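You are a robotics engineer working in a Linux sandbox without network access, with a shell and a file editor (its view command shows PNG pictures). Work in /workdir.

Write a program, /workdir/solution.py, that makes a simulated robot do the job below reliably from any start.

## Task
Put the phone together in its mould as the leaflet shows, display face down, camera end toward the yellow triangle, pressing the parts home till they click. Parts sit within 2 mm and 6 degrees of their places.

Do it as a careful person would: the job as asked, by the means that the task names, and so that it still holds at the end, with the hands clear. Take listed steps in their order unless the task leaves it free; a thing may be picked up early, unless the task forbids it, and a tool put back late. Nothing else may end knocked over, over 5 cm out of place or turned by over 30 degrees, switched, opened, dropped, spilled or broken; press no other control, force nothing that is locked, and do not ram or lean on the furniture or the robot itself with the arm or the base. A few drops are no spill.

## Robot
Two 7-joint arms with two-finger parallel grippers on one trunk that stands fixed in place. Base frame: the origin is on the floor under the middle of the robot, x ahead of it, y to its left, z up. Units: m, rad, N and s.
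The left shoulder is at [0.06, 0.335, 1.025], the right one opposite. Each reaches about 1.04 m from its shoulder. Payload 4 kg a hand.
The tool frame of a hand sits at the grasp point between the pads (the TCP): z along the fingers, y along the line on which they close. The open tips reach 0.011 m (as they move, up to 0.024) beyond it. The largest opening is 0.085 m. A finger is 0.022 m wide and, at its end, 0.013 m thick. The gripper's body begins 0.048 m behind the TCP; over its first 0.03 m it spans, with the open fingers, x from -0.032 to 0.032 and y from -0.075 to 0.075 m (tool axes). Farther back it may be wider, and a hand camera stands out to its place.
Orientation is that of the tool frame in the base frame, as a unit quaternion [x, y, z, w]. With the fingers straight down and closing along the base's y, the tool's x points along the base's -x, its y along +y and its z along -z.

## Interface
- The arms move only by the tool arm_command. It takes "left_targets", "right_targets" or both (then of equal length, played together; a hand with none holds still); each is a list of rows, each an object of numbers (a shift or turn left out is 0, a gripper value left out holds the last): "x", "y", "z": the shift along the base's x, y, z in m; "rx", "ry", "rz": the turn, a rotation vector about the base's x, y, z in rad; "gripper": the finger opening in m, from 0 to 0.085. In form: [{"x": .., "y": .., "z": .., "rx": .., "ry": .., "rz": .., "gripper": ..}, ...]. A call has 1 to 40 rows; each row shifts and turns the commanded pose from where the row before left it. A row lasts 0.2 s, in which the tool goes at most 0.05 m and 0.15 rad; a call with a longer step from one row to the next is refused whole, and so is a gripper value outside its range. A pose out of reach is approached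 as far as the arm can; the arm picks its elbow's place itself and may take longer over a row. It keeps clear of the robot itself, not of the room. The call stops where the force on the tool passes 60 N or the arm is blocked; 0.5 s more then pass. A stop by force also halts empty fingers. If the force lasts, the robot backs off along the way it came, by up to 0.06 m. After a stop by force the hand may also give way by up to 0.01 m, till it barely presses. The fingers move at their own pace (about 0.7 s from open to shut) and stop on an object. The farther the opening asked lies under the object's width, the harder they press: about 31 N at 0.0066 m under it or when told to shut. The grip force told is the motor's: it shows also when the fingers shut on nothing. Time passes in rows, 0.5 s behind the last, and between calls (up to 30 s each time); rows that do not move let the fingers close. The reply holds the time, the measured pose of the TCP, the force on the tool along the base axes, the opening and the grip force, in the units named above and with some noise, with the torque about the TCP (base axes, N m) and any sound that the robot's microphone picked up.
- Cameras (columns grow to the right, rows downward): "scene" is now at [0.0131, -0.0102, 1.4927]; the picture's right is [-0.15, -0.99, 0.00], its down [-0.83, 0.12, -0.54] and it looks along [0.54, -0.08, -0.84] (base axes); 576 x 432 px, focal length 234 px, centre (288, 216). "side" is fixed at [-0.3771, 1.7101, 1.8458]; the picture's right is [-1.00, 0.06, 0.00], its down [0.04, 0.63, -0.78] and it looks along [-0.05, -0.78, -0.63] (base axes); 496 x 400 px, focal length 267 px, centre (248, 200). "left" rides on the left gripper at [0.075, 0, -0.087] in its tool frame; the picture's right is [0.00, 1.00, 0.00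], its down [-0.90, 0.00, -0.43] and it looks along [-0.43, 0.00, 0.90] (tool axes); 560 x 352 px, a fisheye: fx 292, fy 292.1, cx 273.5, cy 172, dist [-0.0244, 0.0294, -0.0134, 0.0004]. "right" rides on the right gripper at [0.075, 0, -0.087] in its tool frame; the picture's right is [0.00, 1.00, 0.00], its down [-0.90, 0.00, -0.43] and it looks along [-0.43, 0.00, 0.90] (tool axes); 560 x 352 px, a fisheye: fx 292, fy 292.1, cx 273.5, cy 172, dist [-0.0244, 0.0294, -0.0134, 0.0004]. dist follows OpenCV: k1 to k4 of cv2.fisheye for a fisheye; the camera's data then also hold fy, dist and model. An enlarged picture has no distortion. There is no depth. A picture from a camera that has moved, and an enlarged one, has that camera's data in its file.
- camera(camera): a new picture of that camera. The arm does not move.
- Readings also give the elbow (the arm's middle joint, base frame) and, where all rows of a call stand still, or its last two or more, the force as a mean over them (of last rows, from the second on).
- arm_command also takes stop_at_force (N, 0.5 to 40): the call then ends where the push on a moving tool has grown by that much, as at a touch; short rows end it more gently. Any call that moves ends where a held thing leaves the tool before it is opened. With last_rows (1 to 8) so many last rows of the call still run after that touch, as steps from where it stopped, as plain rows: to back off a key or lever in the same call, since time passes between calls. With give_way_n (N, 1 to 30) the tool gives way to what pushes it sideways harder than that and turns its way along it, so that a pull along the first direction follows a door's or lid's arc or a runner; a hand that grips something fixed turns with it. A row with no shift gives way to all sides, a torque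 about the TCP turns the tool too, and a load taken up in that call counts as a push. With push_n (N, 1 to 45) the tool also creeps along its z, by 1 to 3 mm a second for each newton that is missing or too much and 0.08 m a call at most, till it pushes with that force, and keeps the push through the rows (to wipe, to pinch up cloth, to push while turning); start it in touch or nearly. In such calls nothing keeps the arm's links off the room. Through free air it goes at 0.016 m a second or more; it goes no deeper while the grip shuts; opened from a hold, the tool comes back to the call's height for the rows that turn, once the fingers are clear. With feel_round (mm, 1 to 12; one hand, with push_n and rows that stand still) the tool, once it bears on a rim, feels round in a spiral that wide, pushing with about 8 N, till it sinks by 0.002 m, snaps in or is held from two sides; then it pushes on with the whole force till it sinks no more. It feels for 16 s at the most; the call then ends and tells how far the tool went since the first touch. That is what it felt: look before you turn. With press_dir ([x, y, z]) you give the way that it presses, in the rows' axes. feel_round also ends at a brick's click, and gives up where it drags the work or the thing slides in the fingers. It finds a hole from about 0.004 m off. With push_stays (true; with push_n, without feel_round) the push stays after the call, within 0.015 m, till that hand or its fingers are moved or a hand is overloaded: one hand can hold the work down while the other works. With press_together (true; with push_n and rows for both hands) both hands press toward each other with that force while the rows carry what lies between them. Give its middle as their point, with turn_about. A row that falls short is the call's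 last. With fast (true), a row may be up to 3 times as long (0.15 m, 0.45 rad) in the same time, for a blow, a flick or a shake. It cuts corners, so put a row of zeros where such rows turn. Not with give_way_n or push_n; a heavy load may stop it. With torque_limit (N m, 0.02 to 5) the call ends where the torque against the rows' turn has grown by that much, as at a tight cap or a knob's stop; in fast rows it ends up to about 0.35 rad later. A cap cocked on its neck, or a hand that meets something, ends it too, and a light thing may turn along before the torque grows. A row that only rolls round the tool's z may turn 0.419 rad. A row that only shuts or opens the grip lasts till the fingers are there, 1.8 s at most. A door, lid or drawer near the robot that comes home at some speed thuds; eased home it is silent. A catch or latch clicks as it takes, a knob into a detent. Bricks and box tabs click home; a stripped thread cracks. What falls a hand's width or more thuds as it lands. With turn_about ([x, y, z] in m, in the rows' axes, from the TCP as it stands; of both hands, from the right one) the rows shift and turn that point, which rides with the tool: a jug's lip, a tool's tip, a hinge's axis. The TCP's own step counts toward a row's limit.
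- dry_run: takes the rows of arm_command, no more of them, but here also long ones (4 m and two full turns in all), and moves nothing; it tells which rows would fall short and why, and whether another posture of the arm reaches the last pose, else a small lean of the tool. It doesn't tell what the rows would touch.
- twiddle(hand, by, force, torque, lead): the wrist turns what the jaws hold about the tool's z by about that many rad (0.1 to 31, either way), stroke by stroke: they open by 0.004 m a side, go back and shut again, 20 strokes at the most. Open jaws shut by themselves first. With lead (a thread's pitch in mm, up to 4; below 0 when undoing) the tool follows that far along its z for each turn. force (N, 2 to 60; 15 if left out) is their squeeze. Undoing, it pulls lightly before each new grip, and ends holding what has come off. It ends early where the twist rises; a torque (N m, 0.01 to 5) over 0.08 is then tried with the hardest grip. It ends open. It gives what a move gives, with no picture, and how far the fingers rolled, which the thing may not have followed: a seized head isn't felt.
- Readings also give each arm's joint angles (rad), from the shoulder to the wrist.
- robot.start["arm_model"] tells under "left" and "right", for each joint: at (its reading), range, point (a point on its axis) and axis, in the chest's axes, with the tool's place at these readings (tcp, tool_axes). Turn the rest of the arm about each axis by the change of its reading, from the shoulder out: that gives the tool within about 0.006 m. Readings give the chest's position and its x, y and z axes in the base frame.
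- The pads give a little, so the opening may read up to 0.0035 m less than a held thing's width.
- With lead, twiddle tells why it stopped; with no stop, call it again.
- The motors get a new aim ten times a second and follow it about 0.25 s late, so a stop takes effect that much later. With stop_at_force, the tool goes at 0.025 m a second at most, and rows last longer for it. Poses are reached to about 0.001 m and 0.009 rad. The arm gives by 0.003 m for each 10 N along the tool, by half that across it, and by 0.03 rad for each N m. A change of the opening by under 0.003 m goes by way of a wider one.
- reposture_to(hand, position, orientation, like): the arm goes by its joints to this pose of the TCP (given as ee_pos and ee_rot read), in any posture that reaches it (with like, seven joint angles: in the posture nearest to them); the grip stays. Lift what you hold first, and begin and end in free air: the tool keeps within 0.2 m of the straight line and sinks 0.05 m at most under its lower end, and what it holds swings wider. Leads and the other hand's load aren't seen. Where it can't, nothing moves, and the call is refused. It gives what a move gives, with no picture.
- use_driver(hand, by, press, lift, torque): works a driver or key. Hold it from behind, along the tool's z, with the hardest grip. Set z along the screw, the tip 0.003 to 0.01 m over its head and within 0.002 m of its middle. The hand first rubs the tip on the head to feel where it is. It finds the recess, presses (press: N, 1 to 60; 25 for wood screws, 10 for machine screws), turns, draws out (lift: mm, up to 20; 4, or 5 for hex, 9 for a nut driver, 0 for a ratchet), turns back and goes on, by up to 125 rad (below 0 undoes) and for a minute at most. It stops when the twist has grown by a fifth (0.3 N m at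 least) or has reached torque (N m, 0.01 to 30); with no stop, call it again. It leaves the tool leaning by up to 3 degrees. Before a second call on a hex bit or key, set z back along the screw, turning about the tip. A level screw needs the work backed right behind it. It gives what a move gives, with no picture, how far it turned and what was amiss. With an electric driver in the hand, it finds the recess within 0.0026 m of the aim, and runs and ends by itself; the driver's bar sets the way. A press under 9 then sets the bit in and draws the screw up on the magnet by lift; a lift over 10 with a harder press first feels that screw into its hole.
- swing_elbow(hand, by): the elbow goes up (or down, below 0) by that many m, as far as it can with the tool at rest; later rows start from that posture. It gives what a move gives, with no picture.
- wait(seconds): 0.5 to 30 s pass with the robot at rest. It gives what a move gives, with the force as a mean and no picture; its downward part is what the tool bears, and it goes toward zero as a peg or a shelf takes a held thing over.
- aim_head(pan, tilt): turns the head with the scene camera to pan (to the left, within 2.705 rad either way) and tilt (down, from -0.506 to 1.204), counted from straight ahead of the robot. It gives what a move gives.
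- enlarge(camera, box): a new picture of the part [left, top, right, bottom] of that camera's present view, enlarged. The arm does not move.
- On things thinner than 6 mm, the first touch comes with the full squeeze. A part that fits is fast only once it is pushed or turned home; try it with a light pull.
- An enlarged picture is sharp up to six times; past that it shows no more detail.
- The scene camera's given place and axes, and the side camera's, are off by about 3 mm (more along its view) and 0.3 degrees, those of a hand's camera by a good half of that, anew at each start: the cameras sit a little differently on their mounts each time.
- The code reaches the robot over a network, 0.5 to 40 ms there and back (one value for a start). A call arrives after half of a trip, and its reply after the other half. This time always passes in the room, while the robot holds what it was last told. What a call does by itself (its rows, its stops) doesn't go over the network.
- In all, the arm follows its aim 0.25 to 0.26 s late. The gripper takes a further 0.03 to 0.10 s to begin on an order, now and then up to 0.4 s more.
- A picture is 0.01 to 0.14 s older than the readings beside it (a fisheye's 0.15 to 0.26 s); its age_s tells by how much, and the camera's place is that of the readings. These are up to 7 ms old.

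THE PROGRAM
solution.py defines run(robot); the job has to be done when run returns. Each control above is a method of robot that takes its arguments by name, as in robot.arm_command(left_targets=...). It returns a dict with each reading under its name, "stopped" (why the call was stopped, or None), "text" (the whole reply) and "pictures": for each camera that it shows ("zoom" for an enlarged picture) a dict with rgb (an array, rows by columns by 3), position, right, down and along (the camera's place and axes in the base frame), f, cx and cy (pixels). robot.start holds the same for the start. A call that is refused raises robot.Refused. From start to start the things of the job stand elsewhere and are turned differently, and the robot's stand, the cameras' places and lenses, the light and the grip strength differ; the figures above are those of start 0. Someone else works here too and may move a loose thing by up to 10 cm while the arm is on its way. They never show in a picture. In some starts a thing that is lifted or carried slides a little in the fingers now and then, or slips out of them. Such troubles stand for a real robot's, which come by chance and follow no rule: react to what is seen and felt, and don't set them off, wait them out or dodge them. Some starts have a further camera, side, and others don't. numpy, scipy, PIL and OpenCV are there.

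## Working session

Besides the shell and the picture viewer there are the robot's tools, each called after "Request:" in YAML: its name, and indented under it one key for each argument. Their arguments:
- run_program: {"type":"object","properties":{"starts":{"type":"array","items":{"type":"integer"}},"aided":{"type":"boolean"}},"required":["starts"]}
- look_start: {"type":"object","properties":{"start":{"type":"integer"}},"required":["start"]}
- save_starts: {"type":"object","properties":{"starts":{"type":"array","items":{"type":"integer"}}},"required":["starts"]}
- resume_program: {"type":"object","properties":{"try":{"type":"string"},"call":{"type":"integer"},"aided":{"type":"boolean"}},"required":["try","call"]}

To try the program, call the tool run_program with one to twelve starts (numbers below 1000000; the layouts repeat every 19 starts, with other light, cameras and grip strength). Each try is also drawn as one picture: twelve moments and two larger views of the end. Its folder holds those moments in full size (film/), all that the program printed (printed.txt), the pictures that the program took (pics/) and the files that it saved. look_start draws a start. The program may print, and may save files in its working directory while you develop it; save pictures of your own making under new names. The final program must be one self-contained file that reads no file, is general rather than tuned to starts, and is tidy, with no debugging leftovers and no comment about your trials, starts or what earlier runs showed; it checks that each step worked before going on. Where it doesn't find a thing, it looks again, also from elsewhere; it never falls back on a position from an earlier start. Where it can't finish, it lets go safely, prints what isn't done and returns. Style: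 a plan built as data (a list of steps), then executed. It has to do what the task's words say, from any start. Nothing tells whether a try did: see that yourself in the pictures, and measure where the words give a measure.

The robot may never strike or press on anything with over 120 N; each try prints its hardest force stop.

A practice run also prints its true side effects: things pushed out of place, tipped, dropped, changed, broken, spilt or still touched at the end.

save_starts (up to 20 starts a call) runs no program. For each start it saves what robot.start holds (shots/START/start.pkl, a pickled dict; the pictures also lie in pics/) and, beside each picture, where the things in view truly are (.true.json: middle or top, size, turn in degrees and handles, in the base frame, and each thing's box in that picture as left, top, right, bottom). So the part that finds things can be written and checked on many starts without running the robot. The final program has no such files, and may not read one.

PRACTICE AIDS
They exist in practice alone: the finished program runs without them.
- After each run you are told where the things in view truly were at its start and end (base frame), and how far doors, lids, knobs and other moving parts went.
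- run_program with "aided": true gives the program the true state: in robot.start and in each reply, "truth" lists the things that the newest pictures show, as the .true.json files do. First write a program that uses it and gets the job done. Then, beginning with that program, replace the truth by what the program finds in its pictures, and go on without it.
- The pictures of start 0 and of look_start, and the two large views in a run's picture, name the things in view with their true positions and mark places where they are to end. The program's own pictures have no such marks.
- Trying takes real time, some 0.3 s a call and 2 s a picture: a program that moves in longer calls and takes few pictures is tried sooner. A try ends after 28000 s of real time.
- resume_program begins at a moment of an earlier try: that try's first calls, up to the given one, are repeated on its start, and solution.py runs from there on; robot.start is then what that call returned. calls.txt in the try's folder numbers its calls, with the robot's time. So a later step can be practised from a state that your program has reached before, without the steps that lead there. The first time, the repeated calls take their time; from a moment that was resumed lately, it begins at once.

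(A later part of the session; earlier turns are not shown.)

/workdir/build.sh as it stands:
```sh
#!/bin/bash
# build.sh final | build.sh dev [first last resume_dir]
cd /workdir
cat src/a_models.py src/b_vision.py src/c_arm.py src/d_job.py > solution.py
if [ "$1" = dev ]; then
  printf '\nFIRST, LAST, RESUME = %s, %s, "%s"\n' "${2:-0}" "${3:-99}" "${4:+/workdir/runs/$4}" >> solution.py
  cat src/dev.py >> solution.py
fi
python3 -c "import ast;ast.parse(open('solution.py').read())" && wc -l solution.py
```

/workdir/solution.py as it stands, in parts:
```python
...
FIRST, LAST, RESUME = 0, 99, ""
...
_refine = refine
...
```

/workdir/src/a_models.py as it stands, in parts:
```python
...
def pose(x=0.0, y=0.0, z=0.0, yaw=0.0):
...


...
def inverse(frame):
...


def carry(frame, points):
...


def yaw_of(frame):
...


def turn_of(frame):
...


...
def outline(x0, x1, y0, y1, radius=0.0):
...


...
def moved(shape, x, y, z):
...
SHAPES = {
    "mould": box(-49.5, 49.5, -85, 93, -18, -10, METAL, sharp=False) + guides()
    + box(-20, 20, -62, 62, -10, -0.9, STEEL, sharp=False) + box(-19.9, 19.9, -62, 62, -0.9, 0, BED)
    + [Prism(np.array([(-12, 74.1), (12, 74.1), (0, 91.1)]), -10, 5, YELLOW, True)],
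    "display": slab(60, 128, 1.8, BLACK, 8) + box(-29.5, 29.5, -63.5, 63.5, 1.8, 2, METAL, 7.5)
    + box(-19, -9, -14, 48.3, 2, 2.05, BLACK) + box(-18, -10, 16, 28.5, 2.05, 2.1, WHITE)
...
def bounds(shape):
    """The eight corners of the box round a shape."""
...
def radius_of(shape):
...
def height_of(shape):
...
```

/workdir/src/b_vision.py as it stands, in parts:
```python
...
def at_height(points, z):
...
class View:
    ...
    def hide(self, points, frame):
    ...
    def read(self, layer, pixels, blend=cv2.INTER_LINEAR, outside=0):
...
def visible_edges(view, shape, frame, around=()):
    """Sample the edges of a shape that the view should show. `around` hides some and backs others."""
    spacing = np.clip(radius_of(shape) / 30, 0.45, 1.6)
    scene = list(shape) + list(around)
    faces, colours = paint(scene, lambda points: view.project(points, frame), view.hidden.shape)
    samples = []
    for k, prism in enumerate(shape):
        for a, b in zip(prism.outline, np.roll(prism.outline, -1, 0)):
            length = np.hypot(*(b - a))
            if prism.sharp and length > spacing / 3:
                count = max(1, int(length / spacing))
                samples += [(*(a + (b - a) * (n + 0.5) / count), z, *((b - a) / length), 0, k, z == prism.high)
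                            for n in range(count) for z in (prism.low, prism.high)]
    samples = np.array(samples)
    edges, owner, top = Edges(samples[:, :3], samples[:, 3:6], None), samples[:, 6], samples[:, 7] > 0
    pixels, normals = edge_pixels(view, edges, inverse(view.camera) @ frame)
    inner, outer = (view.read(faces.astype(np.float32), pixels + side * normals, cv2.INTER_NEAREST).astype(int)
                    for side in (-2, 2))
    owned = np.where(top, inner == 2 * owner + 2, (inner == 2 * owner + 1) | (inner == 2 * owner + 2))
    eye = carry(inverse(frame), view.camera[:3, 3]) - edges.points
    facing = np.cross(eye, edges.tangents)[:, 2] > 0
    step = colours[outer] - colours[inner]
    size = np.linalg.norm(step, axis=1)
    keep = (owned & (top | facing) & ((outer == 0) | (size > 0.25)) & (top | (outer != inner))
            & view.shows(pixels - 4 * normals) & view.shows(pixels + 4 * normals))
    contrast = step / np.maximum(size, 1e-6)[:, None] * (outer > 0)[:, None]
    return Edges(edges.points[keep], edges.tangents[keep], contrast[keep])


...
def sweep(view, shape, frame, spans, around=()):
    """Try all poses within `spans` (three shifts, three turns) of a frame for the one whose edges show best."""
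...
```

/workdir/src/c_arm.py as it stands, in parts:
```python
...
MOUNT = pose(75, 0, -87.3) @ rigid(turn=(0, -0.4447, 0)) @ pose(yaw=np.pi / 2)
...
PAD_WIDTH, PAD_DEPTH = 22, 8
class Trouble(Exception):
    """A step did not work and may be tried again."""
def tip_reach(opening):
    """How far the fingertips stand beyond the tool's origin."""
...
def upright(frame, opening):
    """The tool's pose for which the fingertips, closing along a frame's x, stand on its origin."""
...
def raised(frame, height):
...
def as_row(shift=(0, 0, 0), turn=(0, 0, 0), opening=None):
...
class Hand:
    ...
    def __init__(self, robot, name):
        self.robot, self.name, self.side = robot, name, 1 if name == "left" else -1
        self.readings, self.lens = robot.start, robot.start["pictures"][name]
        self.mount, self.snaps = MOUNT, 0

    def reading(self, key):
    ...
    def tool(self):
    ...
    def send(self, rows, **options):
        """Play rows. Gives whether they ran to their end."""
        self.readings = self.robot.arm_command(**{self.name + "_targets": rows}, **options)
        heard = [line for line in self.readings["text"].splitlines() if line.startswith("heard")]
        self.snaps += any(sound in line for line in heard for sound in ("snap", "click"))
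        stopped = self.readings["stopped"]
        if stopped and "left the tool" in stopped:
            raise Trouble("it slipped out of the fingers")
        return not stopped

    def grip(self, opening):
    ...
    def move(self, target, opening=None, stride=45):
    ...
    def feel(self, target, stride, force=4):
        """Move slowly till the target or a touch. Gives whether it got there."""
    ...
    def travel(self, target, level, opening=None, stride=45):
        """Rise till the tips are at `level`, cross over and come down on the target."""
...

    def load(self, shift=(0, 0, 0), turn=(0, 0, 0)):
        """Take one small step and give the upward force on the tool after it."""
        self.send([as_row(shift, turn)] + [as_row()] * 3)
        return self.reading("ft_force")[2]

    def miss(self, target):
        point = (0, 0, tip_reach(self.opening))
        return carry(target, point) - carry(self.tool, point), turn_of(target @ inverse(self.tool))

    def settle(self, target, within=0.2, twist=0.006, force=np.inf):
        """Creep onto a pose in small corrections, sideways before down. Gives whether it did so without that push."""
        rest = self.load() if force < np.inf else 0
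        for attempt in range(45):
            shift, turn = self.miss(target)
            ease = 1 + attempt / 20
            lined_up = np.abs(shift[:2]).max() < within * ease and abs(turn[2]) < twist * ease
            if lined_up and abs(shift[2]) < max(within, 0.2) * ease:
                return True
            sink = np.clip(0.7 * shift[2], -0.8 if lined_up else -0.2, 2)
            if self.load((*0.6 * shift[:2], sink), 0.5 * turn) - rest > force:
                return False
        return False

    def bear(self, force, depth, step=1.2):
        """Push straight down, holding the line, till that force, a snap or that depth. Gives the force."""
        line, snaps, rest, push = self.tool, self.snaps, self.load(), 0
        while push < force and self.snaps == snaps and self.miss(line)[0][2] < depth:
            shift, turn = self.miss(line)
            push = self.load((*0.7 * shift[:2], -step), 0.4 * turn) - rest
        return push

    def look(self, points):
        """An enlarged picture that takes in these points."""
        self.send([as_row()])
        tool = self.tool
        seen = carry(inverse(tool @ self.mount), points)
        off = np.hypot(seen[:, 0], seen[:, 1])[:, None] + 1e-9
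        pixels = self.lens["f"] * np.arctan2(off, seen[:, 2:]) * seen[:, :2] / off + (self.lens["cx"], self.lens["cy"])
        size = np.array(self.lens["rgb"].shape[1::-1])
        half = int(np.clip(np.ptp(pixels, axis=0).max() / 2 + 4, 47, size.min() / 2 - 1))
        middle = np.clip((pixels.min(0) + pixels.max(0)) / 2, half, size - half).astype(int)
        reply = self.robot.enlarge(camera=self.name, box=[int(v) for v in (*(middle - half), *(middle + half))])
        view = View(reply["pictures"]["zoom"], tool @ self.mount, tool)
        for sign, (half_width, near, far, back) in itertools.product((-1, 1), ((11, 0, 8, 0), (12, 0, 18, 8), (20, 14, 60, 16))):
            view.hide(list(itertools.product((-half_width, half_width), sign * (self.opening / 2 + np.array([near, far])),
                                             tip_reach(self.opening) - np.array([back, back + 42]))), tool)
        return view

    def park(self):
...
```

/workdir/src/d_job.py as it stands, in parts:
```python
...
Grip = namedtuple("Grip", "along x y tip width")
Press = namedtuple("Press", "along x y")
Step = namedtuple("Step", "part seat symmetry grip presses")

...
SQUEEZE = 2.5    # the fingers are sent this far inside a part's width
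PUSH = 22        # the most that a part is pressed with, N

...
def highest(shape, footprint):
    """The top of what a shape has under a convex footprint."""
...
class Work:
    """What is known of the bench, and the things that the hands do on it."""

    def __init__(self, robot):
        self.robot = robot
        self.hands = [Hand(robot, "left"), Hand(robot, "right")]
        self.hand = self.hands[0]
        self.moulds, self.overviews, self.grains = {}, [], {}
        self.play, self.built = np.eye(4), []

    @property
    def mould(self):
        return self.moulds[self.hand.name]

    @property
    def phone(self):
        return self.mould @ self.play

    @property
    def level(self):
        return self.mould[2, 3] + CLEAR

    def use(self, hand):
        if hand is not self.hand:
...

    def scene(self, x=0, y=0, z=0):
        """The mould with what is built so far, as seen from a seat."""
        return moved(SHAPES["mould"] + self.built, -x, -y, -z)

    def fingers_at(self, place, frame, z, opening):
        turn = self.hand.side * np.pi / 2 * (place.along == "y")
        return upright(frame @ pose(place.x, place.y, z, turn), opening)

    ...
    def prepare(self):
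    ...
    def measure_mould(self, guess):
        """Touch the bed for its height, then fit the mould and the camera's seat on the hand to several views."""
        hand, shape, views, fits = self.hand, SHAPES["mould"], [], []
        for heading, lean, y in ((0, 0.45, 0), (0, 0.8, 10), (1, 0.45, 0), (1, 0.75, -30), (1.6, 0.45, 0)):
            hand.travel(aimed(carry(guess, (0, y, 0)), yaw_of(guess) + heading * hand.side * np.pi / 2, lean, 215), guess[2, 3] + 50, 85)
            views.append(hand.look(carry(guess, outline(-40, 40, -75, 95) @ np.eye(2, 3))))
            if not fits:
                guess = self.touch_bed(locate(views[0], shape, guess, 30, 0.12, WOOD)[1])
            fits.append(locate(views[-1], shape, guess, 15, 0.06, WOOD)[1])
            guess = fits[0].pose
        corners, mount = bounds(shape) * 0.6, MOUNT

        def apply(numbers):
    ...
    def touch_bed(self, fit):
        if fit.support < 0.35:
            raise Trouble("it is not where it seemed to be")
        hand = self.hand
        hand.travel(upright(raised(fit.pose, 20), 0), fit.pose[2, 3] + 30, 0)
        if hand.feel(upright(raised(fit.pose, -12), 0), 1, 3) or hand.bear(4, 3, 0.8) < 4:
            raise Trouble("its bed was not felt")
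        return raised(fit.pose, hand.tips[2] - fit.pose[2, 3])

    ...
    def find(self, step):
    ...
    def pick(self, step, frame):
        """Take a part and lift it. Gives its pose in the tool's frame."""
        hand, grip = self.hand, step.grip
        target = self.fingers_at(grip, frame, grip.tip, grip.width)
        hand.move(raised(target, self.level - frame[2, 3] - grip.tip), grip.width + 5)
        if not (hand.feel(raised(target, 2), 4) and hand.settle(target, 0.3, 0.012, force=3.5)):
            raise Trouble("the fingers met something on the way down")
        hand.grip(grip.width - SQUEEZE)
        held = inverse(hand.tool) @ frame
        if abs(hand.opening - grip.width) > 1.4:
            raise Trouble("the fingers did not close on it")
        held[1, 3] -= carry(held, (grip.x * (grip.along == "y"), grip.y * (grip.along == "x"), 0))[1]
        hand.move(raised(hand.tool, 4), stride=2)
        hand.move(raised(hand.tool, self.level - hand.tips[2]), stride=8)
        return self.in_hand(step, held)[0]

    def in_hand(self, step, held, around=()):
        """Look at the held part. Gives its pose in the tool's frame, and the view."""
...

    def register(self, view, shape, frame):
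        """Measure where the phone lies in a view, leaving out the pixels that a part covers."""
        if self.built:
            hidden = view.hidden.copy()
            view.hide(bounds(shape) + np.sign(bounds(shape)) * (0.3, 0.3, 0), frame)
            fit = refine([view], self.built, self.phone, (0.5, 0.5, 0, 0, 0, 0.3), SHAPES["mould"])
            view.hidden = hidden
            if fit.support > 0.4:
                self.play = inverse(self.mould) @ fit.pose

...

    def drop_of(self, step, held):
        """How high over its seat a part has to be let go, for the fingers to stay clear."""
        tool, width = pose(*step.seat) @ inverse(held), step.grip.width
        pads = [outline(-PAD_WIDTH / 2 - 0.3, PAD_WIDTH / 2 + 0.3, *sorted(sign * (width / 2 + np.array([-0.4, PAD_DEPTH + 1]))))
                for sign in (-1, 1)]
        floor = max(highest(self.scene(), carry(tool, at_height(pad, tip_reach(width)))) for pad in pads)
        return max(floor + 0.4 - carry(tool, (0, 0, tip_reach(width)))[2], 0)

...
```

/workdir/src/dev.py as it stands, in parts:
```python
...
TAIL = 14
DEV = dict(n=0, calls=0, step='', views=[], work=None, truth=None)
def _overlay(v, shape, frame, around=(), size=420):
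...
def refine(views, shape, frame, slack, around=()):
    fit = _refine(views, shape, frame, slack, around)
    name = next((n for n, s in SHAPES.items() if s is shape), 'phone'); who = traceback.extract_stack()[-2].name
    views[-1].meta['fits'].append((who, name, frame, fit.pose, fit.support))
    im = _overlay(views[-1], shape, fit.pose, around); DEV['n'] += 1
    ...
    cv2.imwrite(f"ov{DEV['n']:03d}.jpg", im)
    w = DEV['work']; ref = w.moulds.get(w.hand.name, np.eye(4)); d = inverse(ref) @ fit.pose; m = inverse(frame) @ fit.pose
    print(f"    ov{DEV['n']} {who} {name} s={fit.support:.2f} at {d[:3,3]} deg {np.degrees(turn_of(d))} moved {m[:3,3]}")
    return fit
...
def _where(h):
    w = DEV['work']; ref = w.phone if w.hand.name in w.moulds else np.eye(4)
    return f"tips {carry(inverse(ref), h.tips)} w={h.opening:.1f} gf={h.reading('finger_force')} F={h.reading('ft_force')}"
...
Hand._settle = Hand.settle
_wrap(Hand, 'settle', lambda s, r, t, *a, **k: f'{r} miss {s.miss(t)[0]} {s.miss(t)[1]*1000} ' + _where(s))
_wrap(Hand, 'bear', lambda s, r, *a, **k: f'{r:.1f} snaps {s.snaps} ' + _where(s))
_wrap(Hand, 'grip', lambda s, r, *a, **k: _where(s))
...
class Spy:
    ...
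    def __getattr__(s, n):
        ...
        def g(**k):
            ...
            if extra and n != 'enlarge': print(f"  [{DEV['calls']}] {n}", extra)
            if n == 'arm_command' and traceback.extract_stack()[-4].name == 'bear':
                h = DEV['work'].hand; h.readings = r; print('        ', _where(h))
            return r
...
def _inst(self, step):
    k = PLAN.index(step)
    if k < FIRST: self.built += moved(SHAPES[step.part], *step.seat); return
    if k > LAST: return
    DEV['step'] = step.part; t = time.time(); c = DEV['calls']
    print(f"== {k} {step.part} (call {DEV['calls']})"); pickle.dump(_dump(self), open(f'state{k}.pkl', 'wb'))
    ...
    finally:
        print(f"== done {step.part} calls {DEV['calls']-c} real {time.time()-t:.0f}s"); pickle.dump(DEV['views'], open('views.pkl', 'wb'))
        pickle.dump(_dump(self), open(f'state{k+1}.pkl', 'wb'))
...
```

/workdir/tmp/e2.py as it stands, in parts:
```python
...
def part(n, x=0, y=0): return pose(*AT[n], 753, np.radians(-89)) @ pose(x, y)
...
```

View /workdir/tmp/m.png

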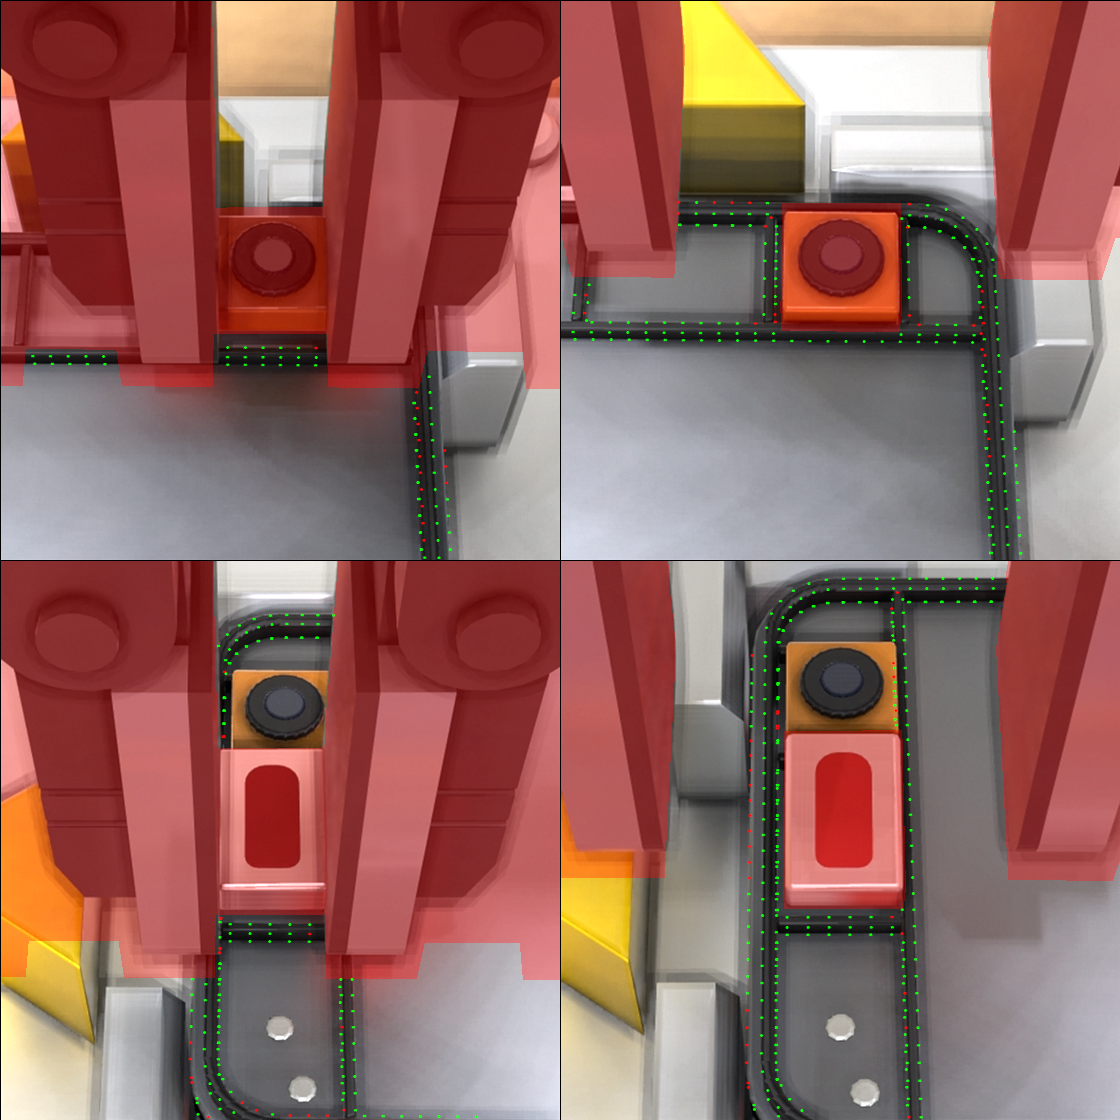

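```bash
cd /workdir && cp -r src tmp/src_v1 && python3 - <<'E'
import re
def sub(path, old, new):
    s=open(path).read(); assert s.count(old)==1,(path,old[:50],s.count(old)); open(path,'w').write(s.replace(old,new))
# edge sampling by arc length
s=open('src/b_vision.py').read()
a=s.index("    samples = []\n    for k, prism"); b=s.index("    edges, owner, top =")
s=s[:a]+'''    samples = []
    for k, prism in enumerate(shape):
        sides = np.roll(prism.outline, -1, 0) - prism.outline
        lengths = np.hypot(*sides.T)
        ends, count = np.cumsum(lengths), max(int(lengths.sum() / spacing), 8) * prism.sharp
        for run in (np.arange(count) + 0.5) * ends[-1] / max(count, 1):
            n = np.searchsorted(ends, run)
            point = prism.outline[n] + sides[n] * (1 + (run - ends[n]) / lengths[n])
            samples += [(*point, z, *sides[n] / lengths[n], 0, k, z == prism.high) for z in (prism.low, prism.high)]
    samples = np.array(samples)
'''+s[b:]
open('src/b_vision.py','w').write(s)

s=open('src/c_arm.py').read()
a=s.index("    def load(self"); b=s.index("    def look(self")
s=s[:a]+'''    def miss(self, target):
        """The shift and the turn that would bring the fingertips to a target."""
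        point = (0, 0, tip_reach(self.opening))
        return carry(target, point) - carry(self.tool, point), turn_of(target @ inverse(self.tool))

    def settle(self, target, within, twist):
        """The arm ignores tiny steps, so hop and come down anew till it lands on the target.

        Gives how far above the target something held it up, or 0.
        """
        for attempt in range(30):
            shift, turn = self.miss(target)
            ease, gain, blocked = 1 + attempt / 20, max(1 / (attempt + 1.3), 0.25), self.push > 2.5
            lined_up = np.abs(shift[:2]).max() < within * ease and abs(turn[2]) < twist * ease
            if lined_up and (blocked or abs(shift[2]) < 0.35 * ease):
                break
            rock = 0.012 * self.tool[:3, 0]
            self.send([as_row((*gain * shift[:2], 1.6 + (0.4 if blocked else gain * shift[2])), gain * turn + rock),
                       as_row((0, 0, -1.6), -rock)])
        return max(-shift[2], 0) * blocked

    def bear(self, force, depth, step):
        """Push straight down, holding the line, till that force, a click or that depth."""
        line, clicks = self.tool, self.clicks
        while self.push < force and self.clicks == clicks and self.miss(line)[0][2] < depth:
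            shift, turn = self.miss(line)
            self.send([as_row((*0.6 * shift[:2], -step), 0.3 * turn), as_row(), as_row()])

    def rub(self, path, force):
        """Drag the fingertips through level offsets from where they are, under a light push."""
        self.send([as_row((*leg, 0)) for leg in np.diff(np.vstack([(0, 0), path]), axis=0)] + [as_row()] * 2, push_n=force)

'''+s[b:]
s=s.replace("self.mount, self.snaps = MOUNT, 0","self.mount, self.clicks = MOUNT, 0").replace("self.snaps += any","self.clicks += any")
s=s.replace('''    @property
    def tips(self):''','''    @property
    def push(self):
        return self.reading("ft_force")[2]

    @property
    def tips(self):''')
open('src/c_arm.py','w').write(s)

s=open('src/d_job.py').read()
a=s.index('Step = namedtuple'); b=s.index('BENCH = ')
s=s[:a]+'''Step = namedtuple("Step", "part host seat symmetry grip presses")

PLAN = [
    Step("display", "mould", (0, 0, 0), 1, Grip("x", 0, 0, -2, 60), []),
    Step("middle frame", "display", (0, 0, 2.5), 1, Grip("x", 0, 0, -1.7, 60), [Press("x", 0, -7)]),
    Step("selfie camera", "middle frame", (14.5, 56, 3.5), 4, Grip("x", 0, 0, 0.9, 10), [Press("x", 0, 0)]),
    Step("earpiece", "middle frame", (0, 56, 3.5), 2, Grip("y", -3, 0, 1.2, 10), [Press("y", -3, 0)]),
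    Step("main board", "middle frame", (0, 36.75, 3.5), 1, Grip("x", 0, -1, -2, 54), [Press("y", 2, 0)]),
    Step("wide camera", "main board", (-4.9, 38.9, 4.3), 4, Grip("x", 0, 0, 0.4, 9.8), [Press("y", 0, 0)]),
    Step("main camera", "main board", (-18.8, 38.9, 4.3), 4, Grip("y", -3.2, 0, 0.9, 12.8), [Press("y", -3, 0)]),
    Step("board cover", "main board", (15.1, 40.2, 5.8), 1, Grip("y", 0.5, 0, -0.2, 16.4), [Press("y", 0.5, 0)]),
    Step("vibration motor", "middle frame", (22.3, -44, 3.5), 0, Grip("x", 0, 0, 1, 9.2), [Press("x", 0, 0)]),
    Step("charging board", "middle frame", (7.2, -50.1, 3.5), 1, Grip("x", 0, -10.5, 1, 8.8), [Press("x", 0, -5)]),
    Step("loudspeaker", "middle frame", (-12.2, -50.1, 3.5), 1, Grip("y", 0, 0, 1.7, 21.4), [Press("y", 0, 0)]),
    Step("port cover", "charging board", (7.2, -54.4, 4.3), 2, Grip("y", 1.5, 0, 1.4, 13), [Press("x", 0, 0)]),
    Step("battery", "middle frame", (0, -7.4, 3.5), 1, Grip("x", 0, 0, 1.5, 44), [Press("x", 0, 0)]),
    Step("link cable", "middle frame", (9.85, -7.5, 5.3), 1, Grip("x", 0, 0, 0.7, 11),
         [Press("x", 0, 0), Press("y", 0, 30), Press("y", 0, -30)]),
    Step("back", "middle frame", (0, 0, 3.5), 1, Grip("x", 0, 0, 2, 60), [Press("x", 0, 0), Press("x", 0, 20), Press("x", 0, -30)]),
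    Step("lens cover", "back", (-12.35, 38.9, 10.4), 1, Grip("y", 0, 0, -0.2, 18), [Press("y", 0, 0)]),
]
SEATS = {"mould": (0, 0, 0), **{step.part: step.seat for step in PLAN}}

'''+s[b:]
s=s.replace('''        self.play, self.built = np.eye(4), []''','''        self.built, self.play = ["mould"], {"mould": np.eye(4)}''')
a=s.index('    @property\n    def phone'); b=s.index('    @property\n    def level'); s=s[:a]+s[b:]
a=s.index('    def scene('); b=s.index('    def fingers_at')
s=s[:a]+'''    def scene(self, origin=(0, 0, 0), without=None):
        """The mould with what is built so far, counted from a place in it."""
        return [p for name in self.built if name != without for p in moved(SHAPES[name], *np.subtract(SEATS[name], origin))]

    def seat_of(self, step):
        """Where a part belongs, given how the part that takes it lies."""
        return self.mould @ self.play[step.host] @ pose(*step.seat)

'''+s[b:]
s=s.replace('''        if hand.feel(upright(raised(fit.pose, -12), 0), 1, 3) or hand.bear(4, 3, 0.8) < 4:
            raise Trouble("its bed was not felt")
        return raised(fit.pose, hand.tips[2] - fit.pose[2, 3])''','''        if hand.feel(upright(raised(fit.pose, -12), 0), 1, 3):
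            raise Trouble("its bed was not felt")
        heights = []
        for force in (4, 6, 8):
            hand.bear(force, 3, 1.1)
            hand.send([as_row()] * 2)
            heights.append(hand.tips[2] + GIVE * hand.push)
        return raised(fit.pose, np.mean(heights) - fit.pose[2, 3])''')
s=s.replace("PUSH = 22 ","GIVE = 0.02      # how far the pads sink into what they touch, for each newton\nPUSH = 40 ")
s=s.replace('''        if not (hand.feel(raised(target, 2), 4) and hand.settle(target, 0.3, 0.012, force=3.5)):''','''        if not hand.feel(raised(target, 1), 4) or hand.settle(target, 0.4, 0.012) > 0.5:''')
a=s.index('    def register('); b=s.index('    def drop_of')
s=s[:a]+'''    def register(self, step, view, frame):
        """Measure where a part's host lies in a view, leaving out the pixels that the part covers."""
        shape, seat, hidden = SHAPES[step.part], SEATS[step.host], view.hidden.copy()
        view.hide(bounds(shape) + np.sign(bounds(shape)) * (0.3, 0.3, 0), frame)
        around, start = self.scene(seat, step.host), self.mould @ self.play[step.host] @ pose(*seat)
        fit = refine([view], SHAPES[step.host], sweep(view, SHAPES[step.host], start, (1.2, 1.2, 0, 0, 0, 0), around),
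                     (0.5, 0.5, 0, 0, 0, 0.3), around)
        view.hidden = hidden
        if fit.support > 0.45:
            self.play[step.host] = inverse(self.mould) @ fit.pose @ inverse(pose(*seat))

'''+s[b:]
a=s.index('        return max(floor + 0.4'); 
s=s[:a]+'''        return max(floor + 0.5 - carry(tool, (0, 0, tip_reach(width)))[2], 0.5)

    def lay(self, step, held):
        """Carry the held part over its seat, line it up by sight, lower it and let go."""
        hand, twist, height = self.hand, max(0.2 / radius_of(SHAPES[step.part]), 0.003), 9

        def over():
            return raised(self.seat_of(step), height) @ inverse(held)

        hand.travel(over(), self.level, stride=25)
        for attempt in range(5):
            held, view = self.in_hand(step, held, self.scene(np.add(step.seat, (0, 0, height))))
            self.register(step, view, view.tool @ held)
            if attempt and np.abs(hand.miss(over())[0][:2]).max() < 0.25 + 0.04 * attempt:
                break
            height = self.drop_of(step, held)
            if not attempt:
                hand.move(raised(over(), 2), stride=4)
            hand.settle(over(), 0.18, twist)
        hand.grip(step.grip.width + 1.5)
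        hand.move(raised(hand.tool, 9), stride=3)

    def examine(self, step, proud=0.0):
        """Look at a part that lies at its seat. Gives its pose there, counted from the seat."""
        hand, shape, around = self.hand, SHAPES[step.part], self.scene(step.seat)
        opening = step.grip.width + 24
        hand.travel(self.fingers_at(step.grip, self.seat_of(step), height_of(shape) + 14, opening), self.mould[2, 3] + 14, opening)
        view = hand.look(carry(self.seat_of(step), bounds(shape) + np.sign(bounds(shape)) * (16, 16, 0)))
        turn = bool(step.symmetry)
        frame = sweep(view, shape, raised(self.seat_of(step), proud), (2.8, 2.8, 0, 0, 0, 1.4 * turn), around)
        self.register(step, view, frame)
        fit = refine([view], shape, frame, (1, 1, 0.02, 0.1, 0.1, turn), around)
        if fit.support < 0.4:
            raise Trouble("it does not lie at its seat")
        return inverse(self.seat_of(step)) @ fit.pose

    def touch(self, step, spot, lies):
        """Set the shut fingertips on a part. Gives the height at which they would be if it were home."""
        hand = self.hand
        closed = pose(spot.x, spot.y, 0, np.pi / 2 * (spot.along == "y"))
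        top = highest(SHAPES[step.part], carry(closed, at_height(outline(-PAD_DEPTH, PAD_DEPTH, -PAD_WIDTH / 2, PAD_WIDTH / 2), 0)))
        target = self.fingers_at(spot, self.seat_of(step) @ pose(*lies[:2, 3]), top, 0)
        hand.move(raised(target, 12), 0)
        hand.grip(0)
        hand.feel(raised(target, 3), 4)
        hand.settle(raised(target, 2.5), 0.5, 0.02)
        hand.bear(3.5, 5, 1.1)
        return self.seat_of(step)[2, 3] + top

    def install(self, step):
        self.lay(step, self.pick(step, self.find(step)))
        hand = self.hand
        lies = self.examine(step)
        for spot in step.presses:
            home = self.touch(step, spot, lies)
            print("PROUD", round(hand.tips[2] + GIVE * hand.push - home, 2))
            hand.bear(12, 4, 1.5)
            print("PROUD", round(hand.tips[2] + GIVE * hand.push - home, 2))
            hand.bear(PUSH, 4, 3)
            print("PROUD", round(hand.tips[2] + GIVE * hand.push - home, 2))
            hand.move(raised(hand.tool, 25), stride=6)
        if step.presses:
            lies = self.examine(step)
        self.play[step.part] = inverse(self.mould) @ self.seat_of(step) @ pose(*lies[:2, 3], 0, yaw_of(lies)) @ inverse(pose(*step.seat))
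        self.built.append(step.part)


def run(robot):
    work = Work(robot)
    work.prepare()
    for step in PLAN:
        work.install(step)
    work.hand.park()
'''
s=s.replace("for heading, lean, y in ((0, 0.45, 0), (0, 0.8, 10), (1, 0.45, 0), (1, 0.75, -30), (1.6, 0.45, 0)):","for heading, lean, y, distance in ((0, 0.45, 0, 215), (0, 0.8, 10, 215), (0, 0.55, 50, 150), (1, 0.55, 50, 150), (1, 0.75, -30, 215),\n                                           (1, 0.3, 0, 260), (1.6, 0.55, 0, 180)):")
s=s.replace("np.pi / 2, lean, 215), guess[2, 3] + 50, 85)","np.pi / 2, lean, distance), guess[2, 3] + 30, 85)")
open('src/d_job.py','w').write(s)

s=open('src/dev.py').read()
s=s.replace("ref = w.phone if w.hand.name in w.moulds else np.eye(4)","ref = w.moulds.get(w.hand.name, np.eye(4))")
s=s.replace("f'{r} miss {s.miss(t)[0]} {s.miss(t)[1]*1000} '","f'{r:.1f} miss {s.miss(t)[0]} {np.round(s.miss(t)[1]*1000)} '")
s=s.replace("f'{r:.1f} snaps {s.snaps} ' + _where(s)","f'clicks {s.clicks} ' + _where(s)")
s=s.replace("if k < FIRST: self.built += moved(SHAPES[step.part], *step.seat); return","if k < FIRST: self.built.append(step.part); self.play.setdefault(step.part, np.eye(4)); return")
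s=s.replace("if n == 'arm_command' and traceback.extract_stack()[-4].name == 'bear':\n                h = DEV['work'].hand; h.readings = r; print('        ', _where(h))","if n == 'arm_command' and traceback.extract_stack()[-3].name in ('bear', 'rub'):\n                h = DEV['work'].hand; h.readings = r; DEV['curve'].append(f\"{h.tips[2]-DEV['work'].moulds.get(h.name, pose(z=757.85))[2,3]:.1f}/{h.push:.0f}\")")
s=s.replace("f'clicks {s.clicks} ' + _where(s)","f'clicks {s.clicks} ' + ' '.join(DEV['curve']) + (DEV['curve'].clear() or ' ') + _where(s)")
s=s.replace("truth=None)","truth=None, curve=[])")
s=s.replace("        print(f\"== done","        print('  TRUTH', [(t['name'], t['centre'], t['yaw'], t['tilt'], t['foot_top_z']) for t in DEV['truth'] or [] if step.part in t['name']])\n        print(f\"== done")
s=s.replace("""    if k > LAST: return
    DEV['step']""","""    if k > LAST: return
    DEV['step']""")
open('src/dev.py','w').write(s)
E
grep -n "SQUEEZE =\|PUSH =\|GIVE =" src/d_job.py; ./build.sh dev 0 99
```

```text
33:SQUEEZE = 2.5    # the fingers are sent this far inside a part's width
34:GIVE = 0.02      # how far the pads sink into what they touch, for each newton
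35:PUSH = 40        # the most that a part is pressed with, N
1071 solution.py
```

Request:
run_program:
  starts: [0]
  aided: true

```text
start 0: the program ran to its end; ended at 165 s after 110 calls; force stops 0; side effects: none; picture: runs/016_start0/film.png
truly, at the start (base frame, m): cleaned display middle [0.438, 0.174, 0.754], turned -89.0 degrees; earpiece middle [0.421, -0.223, 0.755], turned -89.0 degrees; selfie camera middle [0.469, -0.222, 0.755], turned -89.0 degrees; vibration motor middle [0.517, -0.221, 0.755], turned -89.0 degrees; middle frame middle [0.439, 0.084, 0.755], turned -89.0 degrees; main board middle [0.548, 0.175, 0.754], turned -89.0 degrees; board cover middle [0.549, 0.085, 0.754], turned -89.0 degrees; small battery middle [0.622, 0.176, 0.755], turned -89.0 degrees; link cable middle [0.623, 0.086, 0.755], turned -89.0 degrees; phone back middle [0.463, -0.132, 0.756], turned -89.0 degrees; charging board middle [0.583, -0.116, 0.755], turned -89.0 degrees; main camera middle [0.584, -0.174, 0.755], turned -89.0 degrees; wide camera middle [0.585, -0.232, 0.755], turned -89.0 degrees; loudspeaker middle [0.647, -0.115, 0.755], turned -89.0 degrees; port cover middle [0.648, -0.173, 0.755], turned -89.0 degrees; lens cover middle [0.649, -0.231, 0.754], turned -89.0 degrees
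truly, at the end (base frame, m): cleaned display middle [0.507, -0.016, 0.762], turned -91.0 degrees; earpiece middle [0.421, -0.223, 0.755], turned -89.0 degrees; selfie camera middle [0.469, -0.222, 0.755], turned -89.0 degrees; vibration motor middle [0.517, -0.221, 0.755], turned -89.0 degrees; middle frame middle [0.439, 0.084, 0.755], turned -89.0 degrees; main board middle [0.548, 0.175, 0.754], turned -89.0 degrees; board cover middle [0.549, 0.085, 0.754], turned -89.0 degrees; small battery middle [0.622, 0.176, 0.755], turned -89.0 degrees; link cable middle [0.623, 0.086, 0.755], turned -89.0 degrees; phone back middle [0.463, -0.132, 0.756], turned -89.0 degrees; charging board middle [0.583, -0.116, 0.755], turned -89.0 degrees; main camera middle [0.584, -0.174, 0.755], turned -89.0 degrees; wide camera middle [0.585, -0.232, 0.755], turned -89.0 degrees; loudspeaker middle [0.647, -0.115, 0.755], turned -89.0 degrees; port cover middle [0.648, -0.173, 0.755], turned -89.0 degrees; lens cover middle [0.649, -0.231, 0.754], turned -89.0 degrees
Traceback (most recent call last):
<run_path>.Trouble: it slipped out of the fingers
== done display calls 21 real 32s
```

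```bash
cd /workdir; cut -c1-220 runs/016_start0/log.txt | grep -v "score"
```

```text
    ov1 locate mould s=0.85 at [502.44 -15.15 758.  ] deg [ -0.     0.   -90.13] moved [ 0.06 -0.04 -0.  ]
  [12] arm_command ['stopped in row 23 (left hand): the force on the tool changed by as much as was asked; the commanded pose now l']
  [14] bear(2): clicks 0 0.1/2 0.1/5 tips [502.9  -15.6  757.92] w=0.1 gf=24.2 F=[-0.1  0.7  4.9]
  [16] bear(1): clicks 0 0.1/6 tips [502.94 -15.65 757.92] w=0.1 gf=24.4 F=[0.9 1.  6. ]
  [19] bear(2): clicks 0 0.1/8 -0.0/9 tips [502.9  -15.6  757.82] w=0.1 gf=24.0 F=[-0.9  0.6  9.2]
    ov2 locate mould s=0.85 at [502.44 -15.15 758.01] deg [ -0.     0.   -90.13] moved [-0.68  0.03 -0.  ]
    ov3 locate mould s=0.70 at [502.21 -15.54 758.01] deg [ -0.     0.   -90.09] moved [-0.01  0.17 -0.  ]
    ov4 locate mould s=0.88 at [501.86 -15.41 758.01] deg [ -0.    0.  -89.9] moved [-0.39  0.13 -0.  ]
    ov5 locate mould s=0.69 at [505.1  -17.96 758.01] deg [ -0.    -0.   -90.14] moved [ 0.12 -0.02 -0.  ]
    ov6 locate mould s=0.54 at [503.88 -18.94 758.01] deg [ -0.    -0.   -89.74] moved [ 0.71 -0.84 -0.  ]
    ov7 locate mould s=0.89 at [504.64 -17.6  758.01] deg [  0.     0.   -89.98] moved [-0.23 -0.08 -0.  ]
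    ov8 locate mould s=0.86 at [506.87 -16.34 758.01] deg [ -0.     0.   -90.07] moved [ 0.1  -0.13 -0.  ]
  [41] measure_mould(35): [504.91 -15.06 758.01] -89.84 mount [0.75 2.71 0.06] [ 1.09 -1.87 -3.23]
    ov9 locate mould s=0.97 at [503.76 -19.05 758.01] deg [ -0.     0.   -90.07] moved [-0.15  0.04  0.  ]
  [55] arm_command ['stopped in row 22 (right hand): the force on the tool changed by as much as was asked; the commanded pose now ']
  [57] bear(2): clicks 0 -0.1/2 -0.1/4 tips [503.1  -17.95 757.72] w=0.0 gf=21.9 F=[-0.4 -1.4  4.5]
  [59] bear(1): clicks 0 -0.2/6 tips [503.2  -17.95 757.62] w=0.0 gf=22.0 F=[-1.3 -1.9  6.2]
  [61] bear(1): clicks 0 -0.2/9 tips [503.25 -17.95 757.62] w=0.0 gf=21.9 F=[-2.3 -2.4  8.9]
    ov10 locate mould s=0.96 at [503.83 -19.05 757.79] deg [  0.    -0.   -90.08] moved [-0.68  0.1   0.  ]
    ov11 locate mould s=0.93 at [503.9  -18.73 757.79] deg [ -0.     0.   -90.27] moved [0.08 0.07 0.  ]
    ov12 locate mould s=0.83 at [503.76 -18.49 757.79] deg [ -0.    0.  -90.2] moved [-0.2   0.61  0.  ]
    ov13 locate mould s=0.55 at [501.3  -13.94 757.79] deg [ -0.    -0.   -90.22] moved [ 0.25 -0.25  0.  ]
    ov14 locate mould s=0.64 at [500.9  -14.12 757.79] deg [ -0.    -0.   -90.14] moved [ 0.43  0.15 -0.  ]
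    ov15 locate mould s=0.93 at [500.63 -13.88 757.79] deg [ -0.    -0.   -90.14] moved [0.16 0.15 0.  ]
    ov16 locate mould s=0.93 at [503.57 -11.42 757.79] deg [ -0.    -0.   -90.23] moved [0.02 0.13 0.  ]
  [83] measure_mould(34): [504.88 -15.03 757.79] -89.90 mount [2.88 0.18 0.91] [-3.12  5.12 -3.39]
== 0 display (call 89)
    ov17 locate display s=0.63 at [-189.34  -66.73   -5.  ] deg [-0.   -0.    0.55] moved [-0.09 -0.2  -0.  ]
    ov18 locate display s=0.80 at [-189.35  -65.81   -5.  ] deg [-0.   -0.    0.54] moved [ 0.    0.12 -0.  ]
    ov19 inspect display s=0.80 at [-189.35  -65.82   -5.  ] deg [-0.   -0.    0.54] moved [-0.   -0.01 -0.  ]
  [103] settle(3): 0.0 miss [0.34 0.19 0.23] [-0.  0.  0.] tips [-189.15  -66.16   -5.89] w=65.3 gf=0.0 F=[ 0.4  0.  -0.2]
  [104] grip(1): tips [-189.25  -66.06   -6.33] w=60.0 gf=8.5 F=[0.5 0.4 0.1]
    ov20 in_hand display s=0.87 at [-189.41  -66.03   24.58] deg [-0.01  0.    0.67] moved [-0.06  0.1  -0.02]
  [110] arm_command ['stopped in row 1 (left hand): the held thing left the tool; the commanded pose is now the measured one']
  TRUTH [('cleaned display', [0.507, -0.016, 0.762], -91.0, 2, [0.758, 0.766])]
== done display calls 21 real 32s
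Traceback (most recent call last):
  File "solution.py", line 1066, in run
    try: _run(Spy(robot))
         ~~~~^^^^^^^^^^^^
  File "solution.py", line 958, in run
    work.install(step)
    ~~~~~~~~~~~~^^^^^^
  File "solution.py", line 1042, in _inst
    try: return _install(self, step)
                ~~~~~~~~^^^^^^^^^^^^
  File "solution.py", line 937, in install
    self.lay(step, self.pick(step, self.find(step)))
    ~~~~~~~~^^^^^^^^^^^^^^^^^^^^^^^^^^^^^^^^^^^^^^^^
  File "solution.py", line 896, in lay
    hand.travel(over(), self.level, stride=25)
    ~~~~~~~~~~~^^^^^^^^^^^^^^^^^^^^^^^^^^^^^^^
  File "solution.py", line 539, in travel
    self.feel(target, 4)
    ~~~~~~~~~^^^^^^^^^^^
  File "solution.py", line 528, in feel
    return self.send(self.rows_to(target, stride), stop_at_force=force)
           ~~~~~~~~~^^^^^^^^^^^^^^^^^^^^^^^^^^^^^^^^^^^^^^^^^^^^^^^^^^^
  File "solution.py", line 506, in send
    raise Trouble("it slipped out of the fingers")
<run_path>.Trouble: it slipped out of the fingers
```

```bash
cd /workdir && tail -12 runs/016_start0/calls.txt; ls runs/016_start0/film; rm -f tmp/m.png; python3 - <<'E'
import cv2,glob,numpy as np
f=sorted(glob.glob('/workdir/runs/016_start0/film/*'))
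a=cv2.imread(f[-1]); b=cv2.imread('/workdir/runs/016_start0/ov020.jpg'); print(a.shape,b.shape)
h=560; cv2.imwrite('/workdir/tmp/m.png',np.hstack([cv2.resize(a,(int(a.shape[1]*h/a.shape[0]),h)),cv2.resize(b,(h,h))]))
E
```

```text
99 152.9 s arm_command
100 155.0 s arm_command
101 156.0 s arm_command
102 156.9 s arm_command
103 158.0 s arm_command
104 158.7 s arm_command
105 159.6 s arm_command
106 160.9 s arm_command
107 161.7 s arm_command
108 161.7 s enlarge
109 164.2 s arm_command
110 164.9 s arm_command
00_0s.png
01_23s.png
02_42s.png
03_52s.png
04_63s.png
05_77s.png
06_92s.png
07_103s.png
08_116s.png
09_132s.png
10_149s.png
11_165s.png
(400, 640, 3) (420, 420, 3)
```

View /workdir/tmp/m.png

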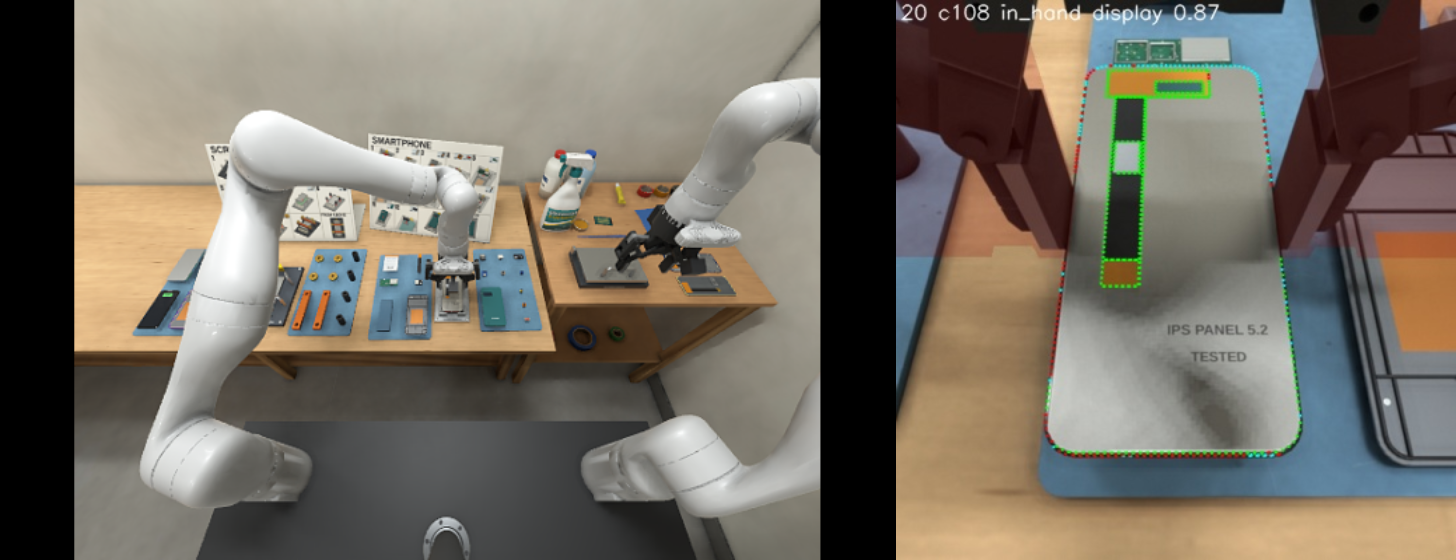

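```bash
cd /workdir && cat > tmp/e5.py <<'E'
TAIL=30
def _run(robot):
    w = Work(robot); w.prepare(); h = w.hand = w.hands[0]; step = PLAN[0]; sh = SHAPES['display']
    h.send([as_row()]); frame = w.mould @ pose(-189.35, -65.82, -5, np.radians(0.54))
    h.grip(57.5); held = inverse(h.tool) @ frame
    h.move(raised(h.tool, 4), stride=2); h.move(raised(h.tool, w.level - h.tips[2]), stride=8)
    def chk(tag):
        v = h.look(carry(h.tool @ held, bounds(sh) * 1.2)); f = v.tool @ held
        for _ in range(2): F = _refine([v], sh, f, (2, 2, 2, 2, 2, 2)); f = F.pose
        d = inverse(v.tool @ held) @ f
        print(tag, 't', h.readings['time_s'], d[:3, 3], np.degrees(turn_of(d)), round(F.support, 2), h.opening, h.reading('finger_force'))
    chk('lifted')
    for k in range(2): h.send([as_row()] * 25); chk('waited')
    home = h.tool
    for k in range(3):
        h.move(pose(67, -189) @ home, stride=25); chk('carried')
        h.move(home, stride=25); chk('back')
E
./build.sh dev 0 99 016_start0 && cat tmp/e5.py >> solution.py
```

```text
1071 solution.py
```

Request:
resume_program:
  try: "016_start0"
  call: 103
  aided: true

```text
start 0: the program ran to its end; ended at 179 s after 14 calls; force stops 0; side effects: none; picture: runs/017_start0/film.png
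truly, at the start (base frame, m): cleaned display middle [0.438, 0.174, 0.754], turned -89.0 degrees; earpiece middle [0.421, -0.223, 0.755], turned -89.0 degrees; selfie camera middle [0.469, -0.222, 0.755], turned -89.0 degrees; vibration motor middle [0.517, -0.221, 0.755], turned -89.0 degrees; middle frame middle [0.439, 0.084, 0.755], turned -89.0 degrees; main board middle [0.548, 0.175, 0.754], turned -89.0 degrees; board cover middle [0.549, 0.085, 0.754], turned -89.0 degrees; small battery middle [0.622, 0.176, 0.755], turned -89.0 degrees; link cable middle [0.623, 0.086, 0.755], turned -89.0 degrees; phone back middle [0.463, -0.132, 0.756], turned -89.0 degrees; charging board middle [0.583, -0.116, 0.755], turned -89.0 degrees; main camera middle [0.584, -0.174, 0.755], turned -89.0 degrees; wide camera middle [0.585, -0.232, 0.755], turned -89.0 degrees; loudspeaker middle [0.647, -0.115, 0.755], turned -89.0 degrees; port cover middle [0.648, -0.173, 0.755], turned -89.0 degrees; lens cover middle [0.649, -0.231, 0.754], turned -89.0 degrees
truly, at the end (base frame, m): cleaned display middle [0.505, -0.015, 0.759], turned -90.0 degrees; earpiece middle [0.421, -0.223, 0.755], turned -89.0 degrees; selfie camera middle [0.469, -0.222, 0.755], turned -89.0 degrees; vibration motor middle [0.517, -0.221, 0.755], turned -89.0 degrees; middle frame middle [0.439, 0.084, 0.755], turned -89.0 degrees; main board middle [0.548, 0.175, 0.754], turned -89.0 degrees; board cover middle [0.549, 0.085, 0.754], turned -89.0 degrees; small battery middle [0.622, 0.176, 0.755], turned -89.0 degrees; link cable middle [0.623, 0.086, 0.755], turned -89.0 degrees; phone back middle [0.463, -0.132, 0.756], turned -89.0 degrees; charging board middle [0.583, -0.116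, 0.755], turned -89.0 degrees; main camera middle [0.584, -0.174, 0.755], turned -89.0 degrees; wide camera middle [0.585, -0.232, 0.755], turned -89.0 degrees; loudspeaker middle [0.647, -0.115, 0.755], turned -89.0 degrees; port cover middle [0.648, -0.173, 0.755], turned -89.0 degrees; lens cover middle [0.649, -0.231, 0.754], turned -89.0 degrees
lifted t 163.1 [-0.08 -0.06 -0.49] [ 0.14 -0.2   0.21] 0.8 60.0 8.8
waited t 169.6 [-0.08 -0.06 -0.49] [ 0.14 -0.19  0.21] 0.81 60.0 8.6
waited t 176.1 [-0.09 -0.08 -0.44] [ 0.1  -0.19  0.2 ] 0.81 60.0 8.5
Traceback (most recent call last):
<run_path>.Trouble: it slipped out of the fingers
```

```bash
cd /workdir && python3 - <<'E'
s=open('tmp/e5.py').read()
s=s.replace("h.grip(57.5)","h.grip(55)").replace("for k in range(2): h.send([as_row()] * 25); chk('waited')\n","pass\n")
s=s.replace("""        h.move(pose(67, -189) @ home, stride=25); chk('carried')
""","""        for f in (0.33, 0.67, 1): h.move(pose(67 * f, -189 * f) @ home, stride=12); chk('carried')
""").replace("range(3):","range(2):")
open('tmp/e5.py','w').write(s)
E
./build.sh dev 0 99 016_start0 && cat tmp/e5.py >> solution.py
```

```text
1071 solution.py
```

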